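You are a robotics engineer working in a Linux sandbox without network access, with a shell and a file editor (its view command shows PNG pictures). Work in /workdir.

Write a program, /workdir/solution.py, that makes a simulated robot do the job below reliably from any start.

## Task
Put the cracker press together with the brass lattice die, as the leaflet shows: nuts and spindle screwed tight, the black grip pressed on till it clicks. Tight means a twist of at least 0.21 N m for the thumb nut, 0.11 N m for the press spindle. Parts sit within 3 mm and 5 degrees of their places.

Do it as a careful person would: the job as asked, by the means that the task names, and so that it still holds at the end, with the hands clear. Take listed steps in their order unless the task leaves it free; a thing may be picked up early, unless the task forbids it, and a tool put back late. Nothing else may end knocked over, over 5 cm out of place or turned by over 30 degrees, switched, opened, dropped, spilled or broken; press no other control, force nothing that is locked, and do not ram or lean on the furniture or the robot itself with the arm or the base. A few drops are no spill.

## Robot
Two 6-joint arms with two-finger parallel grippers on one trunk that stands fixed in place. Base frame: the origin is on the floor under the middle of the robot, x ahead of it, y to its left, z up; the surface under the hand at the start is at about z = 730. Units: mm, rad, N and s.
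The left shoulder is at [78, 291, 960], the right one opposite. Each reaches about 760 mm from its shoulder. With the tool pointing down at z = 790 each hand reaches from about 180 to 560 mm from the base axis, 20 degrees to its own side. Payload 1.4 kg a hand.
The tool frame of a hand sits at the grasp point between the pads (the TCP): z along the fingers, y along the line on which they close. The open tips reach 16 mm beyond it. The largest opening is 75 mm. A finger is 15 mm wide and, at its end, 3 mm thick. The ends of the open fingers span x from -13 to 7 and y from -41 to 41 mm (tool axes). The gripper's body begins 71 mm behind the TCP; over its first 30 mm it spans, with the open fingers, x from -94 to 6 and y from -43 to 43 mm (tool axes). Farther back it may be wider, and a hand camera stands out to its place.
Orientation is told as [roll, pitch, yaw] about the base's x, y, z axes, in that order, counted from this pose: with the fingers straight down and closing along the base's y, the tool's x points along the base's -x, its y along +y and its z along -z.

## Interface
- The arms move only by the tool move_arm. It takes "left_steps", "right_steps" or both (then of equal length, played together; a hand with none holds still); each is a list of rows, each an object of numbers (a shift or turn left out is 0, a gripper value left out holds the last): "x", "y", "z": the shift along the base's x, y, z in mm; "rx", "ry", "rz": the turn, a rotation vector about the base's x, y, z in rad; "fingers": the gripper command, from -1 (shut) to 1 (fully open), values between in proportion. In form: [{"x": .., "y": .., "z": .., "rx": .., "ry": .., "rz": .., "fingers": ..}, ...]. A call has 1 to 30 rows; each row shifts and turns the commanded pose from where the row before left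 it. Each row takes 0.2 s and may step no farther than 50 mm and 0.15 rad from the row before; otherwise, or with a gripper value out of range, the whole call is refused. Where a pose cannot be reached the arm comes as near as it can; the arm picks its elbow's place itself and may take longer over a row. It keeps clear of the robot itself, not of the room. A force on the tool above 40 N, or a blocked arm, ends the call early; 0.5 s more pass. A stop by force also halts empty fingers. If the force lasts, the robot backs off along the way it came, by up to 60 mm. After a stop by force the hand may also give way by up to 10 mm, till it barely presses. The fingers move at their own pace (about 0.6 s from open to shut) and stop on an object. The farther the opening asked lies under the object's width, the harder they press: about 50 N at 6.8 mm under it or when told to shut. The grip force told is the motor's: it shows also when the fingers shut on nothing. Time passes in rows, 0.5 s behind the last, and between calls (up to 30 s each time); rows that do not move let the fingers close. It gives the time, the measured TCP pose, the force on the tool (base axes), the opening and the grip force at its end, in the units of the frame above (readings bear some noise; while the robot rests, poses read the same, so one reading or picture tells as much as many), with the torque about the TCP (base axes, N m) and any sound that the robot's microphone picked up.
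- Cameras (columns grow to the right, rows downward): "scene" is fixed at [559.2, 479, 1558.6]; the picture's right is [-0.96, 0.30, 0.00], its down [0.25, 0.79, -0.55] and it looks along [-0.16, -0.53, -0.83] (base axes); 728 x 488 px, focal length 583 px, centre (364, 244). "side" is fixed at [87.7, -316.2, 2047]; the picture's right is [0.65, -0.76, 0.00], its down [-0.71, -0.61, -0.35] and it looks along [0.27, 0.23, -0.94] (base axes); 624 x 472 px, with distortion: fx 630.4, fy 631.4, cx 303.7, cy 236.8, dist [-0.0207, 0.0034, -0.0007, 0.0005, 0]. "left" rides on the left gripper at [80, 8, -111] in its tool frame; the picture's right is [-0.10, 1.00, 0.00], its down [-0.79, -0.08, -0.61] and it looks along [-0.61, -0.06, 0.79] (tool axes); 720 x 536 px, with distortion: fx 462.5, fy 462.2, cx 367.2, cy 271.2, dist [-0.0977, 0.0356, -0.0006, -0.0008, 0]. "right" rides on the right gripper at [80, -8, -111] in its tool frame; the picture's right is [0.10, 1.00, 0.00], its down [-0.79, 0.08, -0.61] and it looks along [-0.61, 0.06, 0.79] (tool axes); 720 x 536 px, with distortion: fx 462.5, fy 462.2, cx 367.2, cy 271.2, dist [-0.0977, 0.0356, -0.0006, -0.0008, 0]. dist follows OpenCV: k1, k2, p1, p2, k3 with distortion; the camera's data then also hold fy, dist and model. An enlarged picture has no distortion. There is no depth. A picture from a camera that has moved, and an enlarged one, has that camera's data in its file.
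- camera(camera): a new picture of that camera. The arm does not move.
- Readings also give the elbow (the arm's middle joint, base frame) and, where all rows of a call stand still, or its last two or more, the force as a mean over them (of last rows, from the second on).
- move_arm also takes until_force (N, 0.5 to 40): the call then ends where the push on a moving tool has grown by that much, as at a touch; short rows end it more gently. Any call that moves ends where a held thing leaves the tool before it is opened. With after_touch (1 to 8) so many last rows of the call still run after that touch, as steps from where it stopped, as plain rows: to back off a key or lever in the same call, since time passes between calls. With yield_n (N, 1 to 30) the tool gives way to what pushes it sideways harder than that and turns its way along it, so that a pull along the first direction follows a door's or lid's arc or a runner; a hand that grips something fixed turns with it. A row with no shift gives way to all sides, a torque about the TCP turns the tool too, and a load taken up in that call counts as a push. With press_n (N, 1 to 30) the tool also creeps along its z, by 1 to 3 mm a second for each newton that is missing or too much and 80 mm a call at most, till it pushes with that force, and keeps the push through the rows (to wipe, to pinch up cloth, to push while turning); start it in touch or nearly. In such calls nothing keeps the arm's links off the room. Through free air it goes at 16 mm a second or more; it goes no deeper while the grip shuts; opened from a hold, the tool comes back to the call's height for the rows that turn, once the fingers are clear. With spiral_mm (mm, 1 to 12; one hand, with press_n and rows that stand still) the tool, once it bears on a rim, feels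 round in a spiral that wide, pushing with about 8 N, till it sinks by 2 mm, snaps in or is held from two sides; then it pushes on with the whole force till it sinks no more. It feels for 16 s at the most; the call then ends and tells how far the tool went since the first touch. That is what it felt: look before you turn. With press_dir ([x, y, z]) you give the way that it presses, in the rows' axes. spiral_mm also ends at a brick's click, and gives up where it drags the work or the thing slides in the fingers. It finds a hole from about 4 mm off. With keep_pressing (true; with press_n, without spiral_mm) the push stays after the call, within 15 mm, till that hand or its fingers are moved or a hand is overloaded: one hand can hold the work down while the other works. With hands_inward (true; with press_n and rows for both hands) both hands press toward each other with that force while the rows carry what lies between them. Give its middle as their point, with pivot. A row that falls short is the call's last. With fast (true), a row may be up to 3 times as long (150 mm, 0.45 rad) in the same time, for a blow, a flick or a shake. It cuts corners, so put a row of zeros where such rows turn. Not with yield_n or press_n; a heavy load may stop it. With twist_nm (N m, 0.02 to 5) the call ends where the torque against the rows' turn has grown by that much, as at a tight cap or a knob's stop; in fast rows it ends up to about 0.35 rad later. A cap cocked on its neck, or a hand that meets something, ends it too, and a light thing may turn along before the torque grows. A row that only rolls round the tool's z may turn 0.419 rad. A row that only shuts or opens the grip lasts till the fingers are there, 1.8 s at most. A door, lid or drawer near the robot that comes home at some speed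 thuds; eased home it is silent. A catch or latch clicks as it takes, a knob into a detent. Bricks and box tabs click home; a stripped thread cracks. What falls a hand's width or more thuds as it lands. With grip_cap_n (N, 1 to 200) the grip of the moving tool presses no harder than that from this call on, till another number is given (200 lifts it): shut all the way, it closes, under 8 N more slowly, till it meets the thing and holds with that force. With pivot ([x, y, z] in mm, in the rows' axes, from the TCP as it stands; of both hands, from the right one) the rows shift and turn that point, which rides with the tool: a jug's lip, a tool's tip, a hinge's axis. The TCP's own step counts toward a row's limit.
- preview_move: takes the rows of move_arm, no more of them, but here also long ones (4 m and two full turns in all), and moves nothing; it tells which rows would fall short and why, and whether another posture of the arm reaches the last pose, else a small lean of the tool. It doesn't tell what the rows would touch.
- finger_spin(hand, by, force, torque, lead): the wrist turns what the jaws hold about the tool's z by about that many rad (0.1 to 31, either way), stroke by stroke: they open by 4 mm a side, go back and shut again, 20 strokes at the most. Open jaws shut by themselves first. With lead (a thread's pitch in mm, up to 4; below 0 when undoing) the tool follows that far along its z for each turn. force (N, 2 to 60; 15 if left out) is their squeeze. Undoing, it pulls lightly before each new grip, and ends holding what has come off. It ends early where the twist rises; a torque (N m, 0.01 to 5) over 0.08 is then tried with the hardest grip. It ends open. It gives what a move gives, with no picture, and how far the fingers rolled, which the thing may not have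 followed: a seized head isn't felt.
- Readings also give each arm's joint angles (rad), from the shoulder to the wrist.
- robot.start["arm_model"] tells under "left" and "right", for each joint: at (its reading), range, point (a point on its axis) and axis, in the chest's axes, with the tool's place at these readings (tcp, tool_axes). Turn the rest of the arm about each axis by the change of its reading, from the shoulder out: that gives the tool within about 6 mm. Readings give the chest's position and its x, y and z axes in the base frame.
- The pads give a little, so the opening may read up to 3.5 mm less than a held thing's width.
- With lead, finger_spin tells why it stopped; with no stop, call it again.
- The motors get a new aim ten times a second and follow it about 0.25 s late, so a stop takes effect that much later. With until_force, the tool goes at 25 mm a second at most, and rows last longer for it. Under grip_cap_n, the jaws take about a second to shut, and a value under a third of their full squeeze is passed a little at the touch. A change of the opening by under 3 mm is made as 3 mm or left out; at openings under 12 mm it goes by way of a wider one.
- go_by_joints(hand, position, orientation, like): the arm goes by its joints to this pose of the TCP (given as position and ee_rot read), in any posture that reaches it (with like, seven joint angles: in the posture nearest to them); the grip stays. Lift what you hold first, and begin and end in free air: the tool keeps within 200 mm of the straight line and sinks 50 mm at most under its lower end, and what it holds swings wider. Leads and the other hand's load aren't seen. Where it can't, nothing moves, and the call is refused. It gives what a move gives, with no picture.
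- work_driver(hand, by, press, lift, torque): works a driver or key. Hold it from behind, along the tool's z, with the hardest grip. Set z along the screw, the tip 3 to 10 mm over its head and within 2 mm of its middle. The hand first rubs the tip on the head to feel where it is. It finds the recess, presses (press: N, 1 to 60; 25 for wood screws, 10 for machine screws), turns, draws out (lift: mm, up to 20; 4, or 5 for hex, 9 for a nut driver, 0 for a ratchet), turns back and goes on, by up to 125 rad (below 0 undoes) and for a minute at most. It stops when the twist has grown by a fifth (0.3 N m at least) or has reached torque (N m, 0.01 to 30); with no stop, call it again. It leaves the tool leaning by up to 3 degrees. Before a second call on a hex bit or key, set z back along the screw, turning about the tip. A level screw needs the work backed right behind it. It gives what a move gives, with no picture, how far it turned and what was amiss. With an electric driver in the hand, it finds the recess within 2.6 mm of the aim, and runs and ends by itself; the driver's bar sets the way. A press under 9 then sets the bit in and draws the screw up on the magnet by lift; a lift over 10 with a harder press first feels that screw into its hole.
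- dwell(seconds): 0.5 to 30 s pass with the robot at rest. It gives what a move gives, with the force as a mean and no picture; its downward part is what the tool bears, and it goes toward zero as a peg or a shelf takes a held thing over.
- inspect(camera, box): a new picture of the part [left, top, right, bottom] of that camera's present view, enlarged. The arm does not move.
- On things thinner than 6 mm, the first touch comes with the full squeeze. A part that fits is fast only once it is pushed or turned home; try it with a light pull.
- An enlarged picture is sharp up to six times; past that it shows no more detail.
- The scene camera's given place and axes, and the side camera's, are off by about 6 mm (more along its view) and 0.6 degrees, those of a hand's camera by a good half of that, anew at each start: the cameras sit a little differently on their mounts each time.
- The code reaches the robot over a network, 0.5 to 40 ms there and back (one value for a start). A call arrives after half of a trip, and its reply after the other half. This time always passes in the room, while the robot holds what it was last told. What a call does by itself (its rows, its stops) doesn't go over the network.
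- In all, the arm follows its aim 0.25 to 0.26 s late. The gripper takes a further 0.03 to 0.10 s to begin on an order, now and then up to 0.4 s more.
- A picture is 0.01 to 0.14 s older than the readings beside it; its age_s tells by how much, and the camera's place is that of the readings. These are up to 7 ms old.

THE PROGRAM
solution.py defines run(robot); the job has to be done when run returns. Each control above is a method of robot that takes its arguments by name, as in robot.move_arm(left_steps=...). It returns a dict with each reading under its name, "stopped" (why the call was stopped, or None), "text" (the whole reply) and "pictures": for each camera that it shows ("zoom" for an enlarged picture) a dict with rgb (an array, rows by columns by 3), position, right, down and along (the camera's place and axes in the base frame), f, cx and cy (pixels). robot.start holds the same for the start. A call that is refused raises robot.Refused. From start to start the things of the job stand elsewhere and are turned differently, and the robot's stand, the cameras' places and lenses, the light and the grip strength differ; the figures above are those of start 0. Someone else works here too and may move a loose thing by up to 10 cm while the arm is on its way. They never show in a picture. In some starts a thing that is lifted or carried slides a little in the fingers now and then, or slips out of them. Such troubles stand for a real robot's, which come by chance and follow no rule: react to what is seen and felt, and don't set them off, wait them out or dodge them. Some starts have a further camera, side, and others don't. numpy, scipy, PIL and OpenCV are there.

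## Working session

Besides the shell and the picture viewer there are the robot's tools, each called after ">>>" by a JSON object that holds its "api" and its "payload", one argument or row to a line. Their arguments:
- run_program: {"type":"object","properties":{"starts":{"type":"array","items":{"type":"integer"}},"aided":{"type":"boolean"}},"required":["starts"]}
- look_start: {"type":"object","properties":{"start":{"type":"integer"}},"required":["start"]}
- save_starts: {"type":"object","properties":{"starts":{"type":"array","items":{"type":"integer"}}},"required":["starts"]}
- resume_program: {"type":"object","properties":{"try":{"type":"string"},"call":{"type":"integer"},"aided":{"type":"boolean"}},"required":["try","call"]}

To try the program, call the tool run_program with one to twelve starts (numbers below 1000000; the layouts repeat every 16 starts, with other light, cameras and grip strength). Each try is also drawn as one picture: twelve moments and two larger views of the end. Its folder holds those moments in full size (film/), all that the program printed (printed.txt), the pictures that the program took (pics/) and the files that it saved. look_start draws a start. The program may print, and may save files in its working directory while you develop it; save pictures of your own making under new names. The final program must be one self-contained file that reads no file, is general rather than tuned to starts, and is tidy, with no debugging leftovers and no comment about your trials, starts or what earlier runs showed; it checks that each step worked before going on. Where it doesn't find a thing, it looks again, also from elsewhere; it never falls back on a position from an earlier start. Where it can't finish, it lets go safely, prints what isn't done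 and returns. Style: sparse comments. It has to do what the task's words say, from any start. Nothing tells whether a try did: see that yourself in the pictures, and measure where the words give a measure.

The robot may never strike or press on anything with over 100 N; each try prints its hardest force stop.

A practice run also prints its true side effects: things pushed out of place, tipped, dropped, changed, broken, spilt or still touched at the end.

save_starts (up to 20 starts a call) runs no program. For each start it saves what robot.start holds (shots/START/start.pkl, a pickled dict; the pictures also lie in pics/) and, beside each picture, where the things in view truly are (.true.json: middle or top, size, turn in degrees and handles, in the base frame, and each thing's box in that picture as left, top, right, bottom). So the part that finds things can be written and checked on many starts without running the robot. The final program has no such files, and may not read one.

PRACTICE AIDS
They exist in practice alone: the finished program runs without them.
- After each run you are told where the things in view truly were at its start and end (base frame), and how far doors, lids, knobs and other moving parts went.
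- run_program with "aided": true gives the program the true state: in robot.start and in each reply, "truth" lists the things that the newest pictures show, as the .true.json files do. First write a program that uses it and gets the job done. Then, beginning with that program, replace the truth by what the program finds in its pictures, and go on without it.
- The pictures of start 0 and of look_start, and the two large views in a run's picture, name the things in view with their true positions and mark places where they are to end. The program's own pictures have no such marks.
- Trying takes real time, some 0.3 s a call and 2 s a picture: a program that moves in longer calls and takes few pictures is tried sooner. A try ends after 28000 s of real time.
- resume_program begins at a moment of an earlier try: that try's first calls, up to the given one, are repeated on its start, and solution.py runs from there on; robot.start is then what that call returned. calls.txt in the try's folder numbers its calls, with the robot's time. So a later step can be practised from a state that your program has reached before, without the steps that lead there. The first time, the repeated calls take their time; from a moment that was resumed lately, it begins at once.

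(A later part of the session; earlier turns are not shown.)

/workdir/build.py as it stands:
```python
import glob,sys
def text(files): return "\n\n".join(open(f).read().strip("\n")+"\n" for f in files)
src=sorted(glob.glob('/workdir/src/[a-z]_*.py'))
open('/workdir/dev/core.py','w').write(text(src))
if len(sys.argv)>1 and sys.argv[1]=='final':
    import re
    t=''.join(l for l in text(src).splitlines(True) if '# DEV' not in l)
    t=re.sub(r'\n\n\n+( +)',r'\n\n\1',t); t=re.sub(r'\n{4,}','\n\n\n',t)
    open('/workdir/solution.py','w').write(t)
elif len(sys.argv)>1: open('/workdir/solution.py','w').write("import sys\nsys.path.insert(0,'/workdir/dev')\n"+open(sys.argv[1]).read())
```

```bash
cd /workdir; diff -ru src_bak11 src | head -200; cat tmp/t43.py
```

```text
diff -ru src_bak11/e_find.py src/e_find.py
--- src_bak11/e_find.py	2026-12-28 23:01:11.600206510 +0000
+++ src/e_find.py	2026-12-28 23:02:25.520813692 +0000
@@ -82,7 +82,8 @@
 
     @staticmethod
     def mask(view, thing):
-        view.flow[cv2.dilate(view.paint(thing.kind.shape, thing.T), np.ones((7, 7))) > 0] = 0
+        T = shift(32 * (thing.kind is LEAFLET)) @ thing.T  # what lies at the leaflet's foot shows in front of it
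+        view.flow[cv2.dilate(view.paint(thing.kind.shape, T), np.ones((7, 7))) > 0] = 0
 
     def share(self, view, thing):
         """How much of a thing the view has in sight."""
@@ -114,14 +115,16 @@
         X = apply(T, kind.middle) + offsets - 4 * odd * UP
         views = [v for v in self.views
                  if norm(X.mean(0) - v.eye) < 540 and sample(v.flow, v.pixel(X[::37]))[:, 2].mean() > 0.08]
+        possible = LEAFLET.distance(X - self.centre) > min(kind.high - kind.middle) + 2
+        possible &= odd | (self.beyond(X) < 5)
         if not odd and len(rests(kind)) == 1:
-            return self.votes(views, kind, T, offsets).reshape(48, 48)
+            return (possible * self.votes(views, kind, T, offsets)).reshape(48, 48)
         total, weight = np.zeros(len(X)), 0.5
         for v in views:
             uv = v.pixel(X)
             free = sample(v.flow, uv)[:, 2]
             total, weight = total + free * sample(v.busy, uv) * likeness(kind, sample(v.tints, uv)), weight + free
-        return (total / weight).reshape(48, 48)
+        return (possible * total / weight).reshape(48, 48)
 
     def places(self, kind, odd):
         xs, ys = (-140, -20, 100), range(-300 - 120 * odd, 301, 120)
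@@ -132,10 +135,14 @@
         peaks = sorted(peaks, key=lambda p: -chart[tuple(p)])[:6]
         return [self.centre + (xs[0] - 60 + 2.5 * i, ys[0] - 60 + 2.5 * j, 0) for i, j in peaks]
 
+    def beyond(self, X):
+        """How far points are outside the board's edges."""
+        place = (X - self.centre)[..., :2]
+        return np.maximum(BOARD_EDGES[0] - place, place - BOARD_EDGES[1]).max(-1)
+
     def borne(self, kind, T, reach):
         """False for a pose at the table's level where the board is, or at the board's where it is not."""
-        place = (apply(T, kind.middle) - self.centre)[:2]
-        beyond = np.max([BOARD_EDGES[0] - place, place - BOARD_EDGES[1]])
+        beyond = self.beyond(apply(T, kind.middle))
         return beyond > -reach - 12 if apply(T, kind.cloud)[:, 2].min() < BOARD - 6 else beyond < reach + 5
 
     def pin(self, kind, poses, reach):
import os; os.environ['OPENBLAS_NUM_THREADS']='1'
import sys; sys.path.insert(0,'/workdir/dev')
from dbg import *
cv2.setNumThreads(1)
for f in sys.argv[1:]:
    stand,fixed,loose,V=unstash(f); c=stand[:3,3]
    S=Survey(V,c,fixed); missing=list((Counter(PARTS)-Counter(t.kind.plain for t in fixed)).elements()); out=[]
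    for k in missing:
        t=S.search(k,(),False); old=[o for o in loose if o.kind.plain is k]
        if not t: out.append(f'{k.name[-6:]}:NONE'+('!' if old else '')); continue
        d=min([norm(o.middle-t.middle) for o in old] or [99])
        out.append(f'{t.merit:.2f}'+('' if d<5 else f':{k.name[-6:]}{np.round(t.middle-c).astype(int)}/{np.degrees(lean(t.T)):.0f}'))
    print(f[8:],*out,flush=True)
```

```bash
cd /workdir; python3 build.py; nproc; ls runs | grep -E '^(057|052|047)' | head -50; cd tmp; ls ../runs/{057,052,047}_*/s0040_survey.pkl | xargs -P 4 -n 4 timeout 550 python3 t43.py
```

```text
2
047_start64
047_start65
047_start66
047_start68
047_start71
047_start72
047_start76
047_start78
047_start80
047_start84
047_start87
047_start88
052_start65
052_start71
052_start72
052_start76
057_start0
057_start1
057_start11
057_start2
057_start3
057_start4
057_start5
057_start6
047_start64/s0040_survey.pkl 0.78 1.00 0.81 0.77 0.74 0.71 0.85 0.90 0.80 0.75 0.64 0.47
047_start80/s0040_survey.pkl 0.78 0.97 0.83 0.80 0.72 0.71 0.83 0.91 0.78 0.75 0.68 0.46
052_start65/s0040_survey.pkl 0.77 0.92 0.85 0.87 0.66 0.68 0.76 0.87 0.72 0.76 0.58 0.49
047_start71/s0040_survey.pkl 0.74 0.98 0.86 0.77 0.75 0.64 0.86 0.82 0.68 0.74 0.67 0.50
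047_start84/s0040_survey.pkl 0.83 1.02 0.78 0.85 0.69 0.71 0.78 0.89 0.77 0.78 0.75 0.47
047_start65/s0040_survey.pkl 0.75 0.97 0.86 0.85 0.64 0.66 0.77 0.86 0.72 0.78 0.55 0.46
052_start71/s0040_survey.pkl 0.75 0.99 0.86 0.79 0.65 0.67 0.88 0.81 0.74 0.73 0.64 0.50
047_start72/s0040_survey.pkl 0.76 1.08 0.82 0.79 0.79 0.70 0.82 0.99:yoke[88 -3  6]/0 0.79 0.69 0.67 0.57
047_start87/s0040_survey.pkl 0.73 1.04 0.84 0.80 0.71 0.64 0.85 0.83 0.77 0.77 mb nut:NONE! 0.51
047_start66/s0040_survey.pkl 0.79 0.94 0.82 0.82 0.72 0.67 0.84 0.98 0.77 0.76 0.65 0.49
052_start72/s0040_survey.pkl 0.76 1.05 0.85 0.79 0.79 0.65 0.80 0.99:yoke[88 -3  6]/0 0.76 0.67 0.66 0.56
047_start76/s0040_survey.pkl 0.81 0.94 0.83 0.76 0.68 0.77 0.85 0.88 0.75 0.53 0.54 0.46
047_start88/s0040_survey.pkl 0.77 1.03 0.84 0.79 0.75 0.70 0.80 0.97 0.72 0.68 0.63 0.53
052_start76/s0040_survey.pkl 0.80 0.95 0.81 0.78 0.68 0.77 0.86 0.85 0.74 0.49 0.58 0.48
047_start68/s0040_survey.pkl 0.80 0.95 0.79 0.85 0.72 0.69 0.84 0.89 0.76 0.72 0.69 0.40
047_start78/s0040_survey.pkl 0.73 0.94 0.79 0.78 0.66 0.67 0.81 0.94 0.75 0.63 0.44 0.50
057_start0/s0040_survey.pkl 0.80 0.98 0.81 0.76 0.74 0.69 0.84 0.92 0.74 0.71 0.68 0.48
057_start3/s0040_survey.pkl 0.68 1.06 0.80 0.82 0.65 0.71 0.85 0.93 0.64 0.77 0.72 0.48
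057_start1/s0040_survey.pkl 0.77 1.04 0.86 0.85 0.64 0.66 0.73 0.91 0.73 0.79 mb nut:NONE! 0.50
057_start4/s0040_survey.pkl 0.77 0.95 0.80 0.78 0.68 0.72 0.85 0.86 0.81 0.78 0.76 0.47
057_start11/s0040_survey.pkl 0.79 0.98 0.86 0.79 0.67 0.68 0.82 0.89 0.75 0.76 0.69 0.49
057_start5/s0040_survey.pkl 0.73 0.99 0.84 0.80 0.81 0.61 0.74 0.84 0.74 0.71 0.66 0.52
057_start2/s0040_survey.pkl 0.80 0.97 0.83 0.80 0.74 0.72 0.83 0.95 0.76 0.73 0.72 0.49
057_start6/s0040_survey.pkl 0.87 0.91 0.80 0.76 0.74 0.69 0.80 0.99 0.76 0.69 0.65 0.45
```

```bash
cd /workdir; cat src/f_hand.py
```

```text
# ---------------------------------------------------------------- handling


def unspun(T, like):
    """The pose T without its spin about its own axis, counted from another pose."""
    return pose(between(like[:3, 2], T[:3, 2]) @ like[:3, :3], T[:3, 3])


def alike(kind, T, like):
    """Of the poses in which a part looks as it does at T, the one nearest to another pose."""
    if kind.sides:
        return min(T @ spins(kind.sides), key=lambda S: norm(diff(S, like)[3:]))
    return unspun(T, like)


class Handler(Finder):
    """Takes parts and sets them down."""

    def snap(self, name, view, items):  # DEV
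        import dbg  # DEV
        dbg.snap(f"v{self.robot.n:04d}_{name}", view, items)  # DEV

    def holds(self, arm):
        return arm.load is not None and abs(arm.gap + 1 - arm.load.kind.width) < 5

    def grasp(self, arm, thing, tool):
        kind = thing.kind
        wide = kind is GRIP and all(self.room(arm, shift(z=z) @ tool, 75, skip=[thing], alone=True) > 6
                                    for z in (0, 15, 30))
        self.approach(arm, shift(z=kind.hover) @ tool, 75 if wide else kind.width + 12)
        level = abs(thing.T[2, 2]) > 0.99 or abs(thing.T[2, 2]) < 0.1 and kind.lies
        slop = spread(3, 3, 0.1, 0.001, 0.001, 0.05) if level else spread(3, 3, 2, 0.06, 0.06, 0.08)
        for near in (False, True):
            view = arm.look()
            cov = spread(1.5, 1.5, 0.8, 0.008, 0.008, 0.02) if near else arm.doubt(arm.seeming(view, thing.T)) + slop
            T, score, _ = locate(view, kind.shape, thing.T, cov, self.around(thing.T, thing))
            P("  seen", kind.name, round(score, 2), dd(T, thing.T))  # DEV
            self.snap("seen", view, [(kind.shape, T)])  # DEV
            if score > (0.45 if near else 0.3):
                tool, thing.T = alike(kind, T, thing.T) @ inv(thing.T) @ tool, T
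            elif not near or score < 0.15 and not refutations(thing, self.refuted):
                self.lose(thing)
            if not near:
                arm.reach(shift(z=kind.hover - 14) @ tool)
                arm.settle(shift(z=kind.hover - 14) @ tool, 1.5, tries=3)
                arm.reach(tool)
            arm.settle(tool, 1.0, tries=4)
            P("  at", dd(arm.tool, tool))  # DEV
        if norm(diff(arm.tool, tool)[:3]) > 7:
            raise Trouble(f"the hand is held up on its way to the {kind.name}")
        arm.fingers(0, grip_cap_n=kind.squeeze)
        pad = thing.T @ shift(z=kind.pad)
        off = diff(inv(arm.tool) @ pad, inv(tool) @ pad)
        arm.load = Thing(kind, nudge(inv(tool) @ pad, off * (1, 0, 1, 0, 1, 0)) @ shift(z=-kind.pad))
        P("  gap", kind.name, arm.gap, arm.reading("gripper_force"))  # DEV
        if not self.holds(arm):
            arm.load = None
            arm.fingers(kind.width + 12)
            raise Trouble(f"the fingers missed the {kind.name}")
        (self.loose if thing in self.loose else self.fixed).remove(thing)

    def take(self, arm, thing, tool):
        with self.trying(tool):
            self.grasp(arm, thing, tool)
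        self.lift(arm)
        self.check_load(arm)

    def lift(self, arm):
        """Go straight up, far enough to bring the load off the stand if it is there."""
        kind, T = arm.load.kind, arm.carrying(arm.x)
        rise = kind.hover + 5
        if norm(T[:2, 3] - self.stand[:2, 3]) < 70:
            rise = max(5, BOARD + kind.seat + kind.entry + 20 - T[2, 3])
        arm.reach(shift(z=rise) @ arm.tool)

    def check_load(self, arm):
        """See how the part sits in the fingers, and where the stand is. Gives how clearly the stand showed."""
        load, kind = arm.load, arm.load.kind
        if not self.holds(arm):
            raise Trouble(f"the {kind.name} has left the fingers")
        view = arm.look()
        expected = view.tool @ load.T
        hiding = self.around(expected)
        T, score, _ = locate(view, kind.shape, expected, spread(1.2, 1.2, 1.2, 0.015, 0.015, 0.015), hiding)
        first = score  # DEV
        if score < 0.6:
            wider = locate(view, kind.shape, expected, self.slide_doubt(view.tool, expected), hiding)
            if wider[1] > score + 0.1:
                T, score, _ = wider
        was = load.T  # DEV
        if score > 0.35:
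            load.T = inv(view.tool) @ (T if kind.sides or kind.plain is GRIP else unspun(T, expected))
        seen = 0
        if norm(T[:2, 3] - self.stand[:2, 3]) < 90:
            seen = self.watch(arm) if kind is YOKE else self.anchor(arm, view, (kind.shape, T))
        P("  load", kind.name, round(first, 2), round(score, 2), round(seen, 2), dd(load.T, was), arm.gap)  # DEV
        self.snap("load", view, [(kind.shape, arm.tool @ load.T)] + self.around(self.stand))  # DEV
        return seen

    @staticmethod
    def slide_doubt(tool, T):
        """Covariance of a held part's pose if it may have slid or swung between the pads."""
        x, y, z = tool[:3, :3].T
        swing = np.r_[np.cross(y, T[:3, 3] - apply(tool, PAD)), y]
        modes = np.array([[*4 * x, 0, 0, 0], [*4 * z, 0, 0, 0], 0.12 * swing])
        return modes.T @ modes + spread(0.5, 0.5, 0.5, 0.01, 0.01, 0.01)

    def watch(self, arm):
        """Let the other hand's camera tell where this hand's load is."""
        other = self.other(arm)
        if norm(other.q - PARK) < 0.2:
            return 0
        view = other.look()
        self.anchor(other, view, (arm.load.kind.shape, arm.carrying(arm.x)))
        return arm.learn(arm.carrying, view, arm.load.kind.shape, self.around(self.stand))

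    def insert(self, arm, seat, last):
        kind = arm.load.kind
        goal = kind.apparent(alike(kind, seat, last @ arm.load.T), apply(last, CAMERA))

        def at(z, x=0.0, y=0.0, yaw=0.0):
            return arm.relaxed(shift(x, y, z) @ goal @ spin(yaw) @ inv(arm.load.T), kind.play)

        def error():
            self.check_load(arm)
            P("    err", dd(arm.carrying(arm.x), goal), arm.reading("wrist_force"))  # DEV
            return offset()

        def offset():
            return arm.carrying(arm.x)[:3, 3] - goal[:3, 3]

        def stir(z, centre, radius, enough):
            """Circle wider and wider until the part is felt to sink."""
            for k in range(4):
                t = np.linspace(k, k + 1, 10 + 2 * k)[1:]
                r, a = radius * t / 4, 2 * pi * t
                yaw = 0.003 * r * np.sin(1.6 * a) * (kind is YOKE)
                arm.trace([at(z, *p) for p in zip(centre[0] + r * np.cos(a), centre[1] + r * np.sin(a), yaw)])
                P("      turn", k, offset(), arm.reading("wrist_force"))  # DEV
                if offset()[2] < enough - 0.5:
                    break
            arm.reach(at(z, *centre), None, pace=4)

        def sinks(z, enough, rounds, recentre):
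            """Stir the part until it is seen to be low enough."""
            centre = np.zeros(2)
            for radius in range(6, 6 + rounds):
                off = error()
                if off[2] < enough:
                    return True
                centre = np.clip(centre - recentre * off[:2], -5, 5)
                stir(z, centre, radius, enough)
            return error()[2] < enough

        def slide_to_middle():
            """Take out the play that the part has on its seat."""
            lead = np.zeros(2)
            for _ in range(4):
                if norm(offset()[:2]) < 1:
                    break
                lead -= np.clip(1.2 * offset()[:2], -2, 2)
                arm.reach(at(0, *lead), -1.0 * UP, rows=4)
                error()

        def check_way():
            if min(slack(arm.joints_for(at(z))) for z in (kind.drop, kind.entry + 20)) < 0 \
                    or self.room(arm, at(kind.drop), arm.gap, alone=True) < -1.5:
                raise Trouble(f"the {kind.name} sits badly in the fingers")

        check_way()
        self.travel(arm, arm.joints_near(at(kind.entry + 20)))
        if kind is YOKE:
            self.face(self.other(arm), apply(self.stand, 175 * UP), 0, rad(70), 240)
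        if self.check_load(arm) < 0.35:
            arm.reach(at(kind.entry + 10), pace=6)
            if self.check_load(arm) < 0.35:
                raise Trouble("the stand is not where it was")
        for overshoot in (3, 1.5, 4):
            check_way()
            z = max(kind.entry - kind.sunk - overshoot, 0)
            arm.reach(at(kind.entry + 5), pace=6)
            arm.settle(at(kind.entry + 5), 1.0, tries=4)
            arm.reach(at(z), -1.0 * UP, rows=5)
            if sinks(z, kind.entry - kind.sunk, 3, 0.7) and lean(arm.carrying(arm.x)) < rad(9):
                break
            goal = shift(*-4 * arm.carrying(arm.x)[:2, 2]) @ goal  # a part that has swung is caught on its high side
            arm.reach(at(kind.entry + 14))
            self.check_load(arm)
        else:
            raise Trouble(f"the {kind.name} would not go in")
        arm.reach(at(kind.drop), -1.5 * UP * (not kind.drop), pace=6, rows=3)
        if not sinks(kind.drop, kind.drop + 3, 4, 0):
            raise Trouble(f"the {kind.name} would not go home")
        if kind in (DIE, BARREL, COLLAR):
            slide_to_middle()

    def release(self, arm):
        load, arm.load = arm.load, None
        thing = Thing(load.kind.plain, arm.tool @ load.T)
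        arm.trim = np.zeros(6)
        arm.follow([arm.q] * 2, ())
        arm.fingers(load.kind.width + 4)
        arm.reach(shift(z=load.kind.hover + load.kind.drop) @ arm.tool, pace=8)
        return thing

    def free_spots(self, kind, near, tilt):
        """Poses at a tilt on the board, the roomy and near ones first."""
        spots = []
        for x, y in itertools.product(range(-150, 100, 25), range(-250, 251, 25)):
            p = self.centre + (x, y, 0)
            room = min(t.clearance(np.array([p + z * UP for z in (5, 25, 65)]).T, 120) for t in self.things)
            if room > kind.size / 2 + 12:
                spots.append((0.15 * norm((p - near)[:2]) - min(room - kind.size / 2, 50), p))
        spots.sort(key=lambda s: s[0])
        apart = []
        for _, p in spots:
            if all(norm(p - q) > 70 for q in apart):
                apart.append(p)
        return [shift(*p) @ T for p in apart for T in lying(kind.plain, tilt)[::2]]

    def set_down(self, arm, tool):
        self.travel(arm, arm.joints_near(shift(z=30) @ tool))
        T = tool @ arm.load.T
        self.check_load(arm)
        arm.reach(T @ inv(arm.load.T), -1.5 * UP, pace=5)
        self.loose.append(self.release(arm))

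    def put_back(self, arm):
        """Lay the load on a free spot of the board."""
        kind = arm.load.kind
        spots = [T for tilt in (kind.lies, *kind.leans, pi) for T in self.free_spots(kind, arm.tool[:3, 3], tilt)]
        for lift, T in itertools.product((0, 5, 12), spots):
            tools = spun(kind, shift(z=lift) @ T, inv(arm.load.T))
            tool = self.easiest(arm, self.options(arm, tools, 35), 35, kind.width + 4, [])[1]
            if tool is not None:
                return self.set_down(arm, tool)
        raise NoWay(f"no place to lay the {kind.name} down")

    def foresee(self, thing, seat, coming):
        """What it will cost to bring a part to its seat once some others are on the stand."""
        now, self.fixed = self.fixed, [*self.fixed, *coming]
        cost, self.fixed = self.plan(thing, seat)[0], now
        return cost

    def shunt(self, thing, seat, coming=()):
        """Lay a part anew, so that one grasp brings it to its seat or else that it is less overturned."""
        plain, now, best = thing.kind, lean(thing.T), (np.inf,)
        kinds = [plain] + [plain.held_at(*end) for end in plain.ends]
        self.loose.remove(thing)
        for tilt in [plain.lies] + [tilt for tilt in plain.leans if tilt < now + 0.1]:
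            for i, T in enumerate(self.free_spots(plain, thing.middle, tilt)):
                if i > 80 or i > 20 and best[0] < 25:
                    break
                onward = min(self.foresee(Thing(plain, T), seat, coming), 50 + tilt if tilt < now - 0.3 else np.inf)
                for kind in kinds if onward < best[0] - 2 else ():
                    cost, *way = self.plan(Thing(kind, thing.T), T)
                    best = min(best, (cost + onward, kind, T, *way), key=lambda b: b[0])
            if best[0] < 25:
                break
        self.loose.append(thing)
        if best[0] == np.inf:
            return False
        _, thing.kind, T, arm, first, last = best
        P("shunt", best[0], thing.kind.pad, self.where(Thing(plain, T)))  # DEV
        self.take(arm, thing, first)
        self.set_down(arm, alike(plain, T, last @ arm.load.T) @ inv(arm.load.T))
        return True

    def seated(self, kind, seat, near=None):
        """Whether a part is seen in its place. One that is seen askew there counts as loose."""
        def views():
            if near:
                yield near, near.look()
            for swing, arm in itertools.product((0, 35), self.arms):
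                yield from ((arm, view) for view in self.tour(arm, [(due.middle, swing, 15, 240, due)]))

        due, askew = Thing(kind, shift(z=kind.drop * bool(kind.pitch)) @ seat), []
        doubt = spread(1, 1, 2, 0.03, 0.03, 0.02 + 0.3 * (kind is GRIP))
        for arm, view in views():
            self.anchor(arm, view, (kind.shape, due.T))
            expected = kind.apparent(due.T, view.eye)
            T, score, _ = locate(view, kind.shape, expected, doubt, self.around(seat))
            P("  seated", kind.name, round(score, 2), dd(T, expected))  # DEV
            self.snap("seated", view, [(kind.shape, T)] + self.around(self.stand))  # DEV
            off = T[:3, 3] - expected[:3, 3]
            if score > 0.45 and norm(off[:2]) < 2.8 and abs(off[2]) < 2.8 + bool(kind.pitch) and lean(T) < rad(5):
                self.fixed.append(due)
                return True
            wider = doubt + spread(4, 4, 4, 0.1, 0.1, 0)
            cocked = [nudge(due.T, np.r_[8 * UP, w]) for w in ring_points(0.25, 0, 4)]
            found = [locate(view, kind.shape, S, wider, self.around(seat)) for S in [shift(z=4) @ due.T, *cocked]]
            T, score, _ = max(found, key=lambda f: f[1])
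            if score > 0.55 and apply(T, kind.middle)[2] > due.middle[2] + 1.5:
                askew.append(Thing(kind, T, score))
        if len(askew) > 1:
            self.loose.append(max(askew, key=lambda t: t.merit))
        return False
```

```bash
cd /workdir; cat src/g_job.py; cat tmp/t40.py
```

```text
# ---------------------------------------------------------------- the job

# Grip forces (N). On a screw the pads slip at 0.01 to 0.015 N m a newton, which sets the twist.
LIGHT, FIRM = 12, 34
# Twists (N m): what the joints' friction may add to the reading, and what is enough for any screw.
FRICTION, AMPLE_TWIST = 0.2, 0.3
FAULTS = Trouble, ValueError, LookupError, ArithmeticError, cv2.error


class Wrench:
    """One hand turning a screw on the stand, stroke by stroke."""

    def __init__(self, job, kind, y):
        self.job, self.kind, self.seat, self.thing = job, kind, job.seat(kind, y), job.mounted(kind, y)
        self.arm, self.start, self.span = self.sweep()
        P("sweep", self.arm.side, self.span, np.degrees(acos(-self.start[2, 2])))  # DEV
        job.expect_stand(self.arm)
        job.approach(self.arm, self.at(0, 25), kind.width + 14)
        self.gauge()

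    @property
    def height(self):
        return self.thing.T[2, 3] - self.seat[2, 3]

    def sink(self, by):
        self.thing.T = shift(z=max(self.height - by, 0)) @ self.seat

    def at(self, angle, lift=0.0):
        return self.seat @ shift(z=self.height + lift) @ spin(-angle) @ inv(self.seat) @ self.start

    def sweep(self):
        """The longest clear stroke about the axis: the arm, its first tool pose and the angle."""
        def clear(arm, tool, skip):
            return self.job.room(arm, tool, self.kind.width + 14, skip=[self.thing, *skip], enough=10, alone=True) >= 10

        kind, best, step = self.kind, (0, None), 0.07
        for arm, tilt in itertools.product(self.job.arms, kind.turn_tilts):
            stroke = []
            for heading in np.arange(2.2, -2.2, -step):
                tool = pose(aim(heading, tilt), apply(self.seat, kind.turn_at * UP)) @ shift(z=-kind.turn_depth)
                qs = [arm.joints_for(shift(z=z) @ tool) for z in (0, 10, 35)]
                fine = (min(map(slack, qs)) > 0.06 and qs[1][2] > 0.65
                        and clear(arm, tool, [self.job.mounted(YOKE)]) and clear(arm, shift(z=7) @ tool, []))
                stroke = stroke + [tool] if fine else []
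                merit = min(len(stroke) - 4, 27) - 20 * abs(tilt - kind.turn_tilts[0])
                if merit > best[0]:
                    best = merit, (arm, stroke[0], step * (len(stroke) - 1))
        if best[1] is None:
            raise NoWay(f"no room to turn the {self.kind.name}")
        return best[1]

    def gauge(self):
        """See how far the screw stands above its seat."""
        view = self.arm.look()
        self.job.anchor(self.arm, view)
        doubt = spread(0.5, 0.5, 1.5, 0.003, 0.003, 0.003)
        T, score, _ = locate(view, self.kind.shape, self.thing.T, doubt, [(YOKED, self.job.stand)])
        self.job.snap("gauge", view, [(YOKED, self.job.stand), (self.kind.shape, T)])  # DEV
        P("  gauge", self.kind.name, round(score, 2), dd(T, self.seat)[:3], "count", round(self.height, 2), self.job.robot.screws(0))  # DEV
        seen = T[2, 3] - self.seat[2, 3] if score > 0.3 else self.height
        self.sink(0.5 * (self.height - seen))
        return seen

    def check(self, angle, within):
        if norm(diff(self.arm.tool, self.at(angle))[:3]) > within:
            P("OFF", angle, dd(self.arm.tool, self.at(angle)), dd(self.arm.read, self.arm.cmd), self.arm.trim, self.arm.q, self.arm.reading("wrist_force"))  # DEV
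            raise Trouble(f"the hand is pushed off the {self.kind.name}")

    def grip(self, squeeze):
        self.arm.reach(self.at(0), pace=6, rows=3)
        self.arm.settle(self.at(0), 1.5, tries=4)
        self.check(0, 8)
        P("    grip", dd(self.arm.tool, self.at(0))[:3])  # DEV
        self.arm.fingers(0, grip_cap_n=squeeze)
        if abs(self.arm.gap + 1 - self.kind.width) > 5:
            raise Trouble(f"the fingers missed the {self.kind.name}")

    def turn(self, angles):
        """Gives the angle reached, which is short of the last where the robot takes a slip for a loss."""
        try:
            self.arm.trace([self.at(angle) for angle in angles])
            return angles[-1]
        except Stopped:
            return max(diff(self.at(0), self.arm.tool)[5], 0)

    def swing_back(self, angle):
        self.arm.fingers(self.kind.width + 14)
        self.arm.resync()
        self.check(angle, 14)
        back = [self.at((1 - t) * angle, 6) for t in eased(angle / 0.14)]
        self.arm.trace([self.at(angle, 3), self.at(angle, 6), *back])

    def leave(self):
        self.arm.fingers(self.kind.width + 14)
        self.arm.reach(shift(z=25) @ self.arm.tool_at(self.arm.goal))

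    def wind(self, depth):
        """Turn with a light grip by as much as takes the screw so far down. Gives how high it is then seen."""
        strokes = int(2 * pi * depth / self.kind.pitch / self.span) + 1
        angle = 2 * pi * depth / self.kind.pitch / strokes
        for _ in range(strokes):
            self.grip(LIGHT)
            turned = self.turn(angle * eased(angle / 0.14))
            P("    stroke", round(turned, 2), self.arm.gap, self.arm.reading("gripper_force"), self.arm.reading("torque")[2], dd(self.arm.tool, self.at(turned))[:3])  # DEV
            self.swing_back(turned)
            self.sink(turned / (2 * pi) * self.kind.pitch)
        return self.gauge()

    def run_down(self):
        """Stop at the seat without a twist, so that the yoke stays level."""
        for _ in range(4 + int(1.5 * self.height / self.kind.pitch)):
            if self.height < 0.25:
                return
            self.wind(min(self.height, self.kind.pitch))
        raise Trouble(f"the {self.kind.name} does not run down")

    def snug(self):
        """Go on until the screw is seen to stay down while the fingers slide round it for a whole turn."""
        seen = self.wind(self.height + 0.6)
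        for _ in range(6):
            before, seen = seen, self.wind(self.kind.pitch)
            if before - seen < 0.45 * self.kind.pitch and seen < 2:
                return
        raise Trouble(f"the {self.kind.name} does not come to its seat")

    def drag(self):
        """How far the stand has turned along with the screw."""
        stand, view = self.job.stand, self.arm.look()
        mode = 0.07 * np.r_[np.cross(UP, (stand - self.seat)[:3, 3]), UP]
        doubt = self.arm.doubt(self.arm.seeming(view, stand)) + np.outer(mode, mode) + spread(1.5, 1.5, 0, 0, 0, 0)
        T, score, _ = locate(view, YOKED, stand, doubt, self.job.on_stand())
        self.note = round(score, 2), dd(T, stand)[[0, 1, 5]]  # DEV
        return -diff(T, stand)[5] * (score > 0.35)

    def tighten(self):
        """Turn on until the twist is ample or the stand turns along, gripping harder where the pads slip too soon."""
        twist = 0.0
        for squeeze in range(FIRM, 51, 4):
            self.grip(squeeze)
            for angle in np.arange(0.16, self.span, 0.16):
                self.check(self.turn([angle - 0.08, angle]), 12)
                twist = max(twist, self.arm.reading("torque")[2] - FRICTION)
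                P("    piece", round(angle, 2), self.arm.gap, self.arm.reading("gripper_force"), self.arm.reading("torque")[2], 0, *(self.drag(), self.note)[1], self.job.robot.truth.get("press stand", {}).get("yaw"), self.job.robot.screws(0)[1:])  # DEV
                if twist > AMPLE_TWIST or self.drag() > rad(5):
                    break
            if any("crack" in sound for sound in self.job.heard):
                raise Trouble(f"the {self.kind.name} has stripped its thread")
            if twist > self.kind.tight:
                print(f"The {self.kind.name} is tight at {twist:.2f} N m.")
                return
            self.swing_back(angle)
        raise Trouble(f"the {self.kind.name} does not get tight")


class Job(Handler):
    """Builds the press step by step."""

    def seat(self, kind, y=0.0):
        return self.stand @ shift(0, y, kind.seat) @ spin(pi / 2 * (kind is YOKE))

    def prepare(self):
        self.stand = self.find_stand()
        self.centre = self.stand[:3, 3].copy()
        self.fixed = [Thing(FRAME, self.stand), Thing(LEAFLET, shift(*self.centre))]
        for arm in self.arms:
            arm.find_fingers(self.robot.start["pictures"][arm.side])
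        self.survey([view for arm in self.arms for view in self.calibrate(arm)])

    def fetch(self, kind, seat):
        """Pick a part up so that it can go on its seat: the arm, and its tool pose there."""
        for _ in range(5):
            plans = {thing: self.plan(thing, seat) for thing in self.find(kind)}
            thing = min(plans, key=lambda t: plans[t][0])
            _, arm, first, last = plans[thing]
            if not thing.examined:
                self.examine(arm or self.nearest(thing), thing)
                _, arm, first, last = self.plan(thing, seat)
            P("plan", kind.name, arm and arm.side, round(_, 1), arm and np.degrees([acos(-first[2, 2]), acos(-last[2, 2])]))  # DEV
            if arm:
                self.take(arm, thing, first)
                return arm, last
            if not self.shunt(thing, seat):
                break
        raise Trouble(f"no way to bring the {kind.name} to the stand")

    def nearest(self, thing):
        return min(self.arms, key=lambda arm: norm(thing.middle - arm.chain.base))

    def make_way(self):
        """Lay the spindle anew if it would be hard to take once the yoke is on."""
        coming = [Thing(YOKE, self.seat(YOKE))] + [Thing(NUT, self.seat(NUT, y)) for y in (ROD, -ROD)]
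        thing, = self.find(SPINDLE)
        if self.foresee(thing, self.seat(SPINDLE), coming) > 12:
            self.examine(self.nearest(thing), thing)
            self.shunt(thing, self.seat(SPINDLE), coming)

    def place(self, kind, y=0.0):
        seat = self.seat(kind, y)
        if kind in self.missing and self.seated(kind, seat):
            return
        arm, last = self.fetch(kind, seat)
        with self.trying(last):
            self.insert(arm, seat, last)
        self.release(arm)
        if not self.seated(kind, seat, arm):
            raise Trouble(f"the {kind.name} does not sit right")

    # ------------------------------------------------------------ screwing

    def mounted(self, kind, y=0.0):
        place = self.seat(kind, y)[:3, 3]
        return min((t for t in self.fixed if t.kind is kind), key=lambda t: norm(t.T[:3, 3] - place))

    def screw(self, kind, y, *stages):
        wrench = Wrench(self, kind, y)
        for stage in stages:
            stage(wrench)
        wrench.leave()

    def pressing_pose(self, thing):
        """The arm and the tool pose that bear on a part's top with the least give."""
        ways = []
        for arm, tilt in itertools.product(self.arms, rad(np.arange(15, 66, 5))):
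            for tool in spun(thing.kind, thing.T, shift(z=thing.kind.height) @ pose(aim(0, tilt)) @ shift(-5, 0, -16)):
                q = arm.joints_for(tool)
                give = arm.chain.jacobian(q)[2] * -38 / STIFFNESS
                if min(slack(q), slack(q + give), slack(arm.joints_for(shift(z=30) @ tool))) > 0.03:
                    ways.append((abs(give).max(), arm, tool))
        for _, arm, tool in sorted(ways, key=lambda w: w[0]):
            if self.room(arm, tool, 0, skip=[thing], alone=True) > 10:
                return arm, tool
        raise NoWay(f"no room to press the {thing.kind.name}")

    def click(self):
        """Press on the grip with shut fingers, harder and harder, until it is heard to snap home."""
        arm, tool = self.pressing_pose(self.mounted(GRIP))
        self.expect_stand(arm)
        self.approach(arm, shift(z=20) @ tool, 0)
        self.anchor(arm, arm.look())
        arm.reach(shift(z=4) @ tool)
        arm.settle(shift(z=4) @ tool, 1.0, tries=3)
        arm.reach(tool, -3 * UP, rows=3)
        self.heard = [sound for sound in self.heard if "snap" in sound]
        lead = np.zeros(2)
        try:
            for force in (7, 11, 15, 19, 23, 27, 30, 30):
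                arm.reach(shift(*lead) @ tool, -1.2 * force * UP, rows=6, press_n=force, press_dir=[0, 0, -1])
                P("  press", force, arm.reading("wrist_force"), dd(arm.tool, tool), self.heard)  # DEV
                off = diff(arm.tool, tool)[:2]
                if self.heard or norm(off) > 9:
                    break
                lead -= 0.7 * off
            arm.reach(tool, rows=6)
        except Trouble:
            if not self.heard:
                raise
        finally:
            arm.reach(shift(z=30) @ tool, pace=8)
            arm.resync()
        if not self.heard:
            raise Trouble("the grip did not click")

    # ------------------------------------------------------------ the whole

    def free_hands(self):
        for arm in self.arms:
            if not self.holds(arm):
                arm.load = None
                if arm.reading("gripper_force") > 2:
                    arm.fingers(arm.gap + 12)
            arm.withdraw()
        for arm in self.arms:
            if arm.load:
                self.park(self.other(arm))
                self.put_back(arm)
        for arm in self.arms:
            self.park(arm)

    def recover(self):
        self.stale = True
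        self.free_hands()
        if self.stand is not None:
            self.check_stand()

    def steps(self):
        yield "find the parts", self.prepare
        for kind in (DIE, RING, BARREL, PISTON, COLLAR):
            yield f"set in the {kind.name}", partial(self.place, kind)
        yield "lay the spindle ready", self.make_way
        yield "put the yoke on", partial(self.place, YOKE)
        for y in (ROD, -ROD):
            yield "start a thumb nut", partial(self.place, NUT, y)
            yield "run a thumb nut down", partial(self.screw, NUT, y, Wrench.run_down)
        yield "snug a thumb nut", partial(self.screw, NUT, -ROD, Wrench.snug)
        for y in (ROD, -ROD):
            yield "tighten a thumb nut", partial(self.screw, NUT, y, Wrench.snug, Wrench.tighten)
        yield "start the spindle", partial(self.place, SPINDLE)
        yield "screw the spindle tight", partial(self.screw, SPINDLE, 0, Wrench.snug, Wrench.tighten)
        yield "put the grip on", partial(self.place, GRIP)
        yield "press the grip home", self.click

    def attempt(self, step):
        self.shunned = []
        for tries in range(8):
            try:
                if tries:
                    self.recover()
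                return step()
            except FAULTS as trouble:
                P(__import__("traceback").format_exc()) if not isinstance(trouble, Trouble) else 0  # DEV
                P("TROUBLE", trouble, self.robot.n, self.now["time_s"])  # DEV
                print(f"Setback: {trouble}.")
                last = trouble
        raise Trouble(last)

    def work(self):
        steps = list(self.steps())
        for i, (name, step) in enumerate(steps):
            if i < getattr(self, "skip", 0):  # DEV
                continue  # DEV
            self.mark(i, name)  # DEV
            try:
                self.attempt(step)
            except Trouble as trouble:
                print(f"Stopped, as {trouble}. Not done:", "; ".join(dict.fromkeys(name for name, _ in steps[i:])))
                break
        for _ in range(3):
            with suppress(*FAULTS):
                return self.free_hands()
        print("Not done: move the hands clear")

    def mark(self, i, name):  # DEV
        import dbg  # DEV
        P("=====", i, name)  # DEV
        dbg.checkpoint(self, f"{i:02d}")  # DEV


def run(robot):
    cv2.setNumThreads(1)
    Job(robot).work()
from t33 import *
ORDER=[DIE,RING,BARREL,PISTON,COLLAR,YOKE,NUT,NUT,SPINDLE,GRIP]
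def scene(s,kind,tilt,rng):
    j=mk(s); ys=[ROD,-ROD]
    for k in ORDER[:ORDER.index(kind)]:
        [j.loose.remove(t) for t in [t for t in j.loose if t.kind is k][:1]]; j.fixed.append(Thing(k,j.seat(k,ys.pop(0) if k is NUT else 0)))
    for t in [t for t in j.loose if t.kind is kind][1:]: j.loose.remove(t); j.fixed.append(Thing(NUT,j.seat(NUT,-ROD)))
    if not any(t.kind is kind for t in j.loose): j.loose.append(Thing(kind,shift(*j.centre+(0,200,0))))
    th=next(t for t in j.loose if t.kind is kind)
    for a in j.arms: j.park(a)
    while True:
        p=th.middle+rng.normal(0,35,3); T=shift(p[0],p[1],BOARD)@rest(kind,tilt,rng.uniform(0,2*pi)); o=p-j.centre
        if -170<o[0]<130 and abs(o[1])<285 and all(t.clearance(apply(T,kind.cloud).T,9)>5 for t in j.things if t is not th): break
    th.T=T; return j,th
if __name__=='__main__':
  J.face=Job.face; J.tour=Job.tour
  J.missing=[]; J.examine=lambda s,a,t:setattr(t,'examined',True)
  def take(s,arm,t,tool): s.ns+=f'{np.degrees(lean(t.T)):.0f}{"e"*(t.kind is not t.kind.plain)}@{np.degrees(atan2(tool[2,0],-tool[2,2])):.0f}>'; Job.take(s,arm,t,tool)
  def rel(s,arm): tool=arm.tool; s.ns+=f'{np.degrees(atan2(tool[2,0],-tool[2,2])):.0f},'; return Job.release(s,arm)
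  J.take=take; J.release=rel; J.shunt=Job.shunt
  def rec(s): s.free_hands(); s.ns+='R,'; s.loose=[Thing(t.kind.plain,t.T) for t in s.loose]
  J.recover=rec; core.print=lambda *a:0
  for name in sys.argv[1].split(','):
    kind=getattr(core,name)
    for tilt in ([float(x) for x in sys.argv[2].split(',')] if sys.argv[2:] else (pi/2,pi,*kind.leans)):
        tilt=pi if tilt>3 else pi/2 if abs(tilt-pi/2)<.01 else tilt
        out=[]; t0=time.time(); rng=np.random.default_rng(1)
        for s in (32,33,36,39,40,44,45,46):
            j,th=scene(s,kind,tilt,rng); j.ns=''
            try: j.attempt(partial(j.place,kind,ROD*(kind is NUT))); out.append(str(j.ns))
            except Trouble as e: out.append(f'X{j.ns}'+('' if 'no way to bring' in str(e) else f'({str(e)[:25]})'))
        print(name,round(tilt,2),' | '.join(out),'cpu',round(time.time()-t0),flush=True)
```

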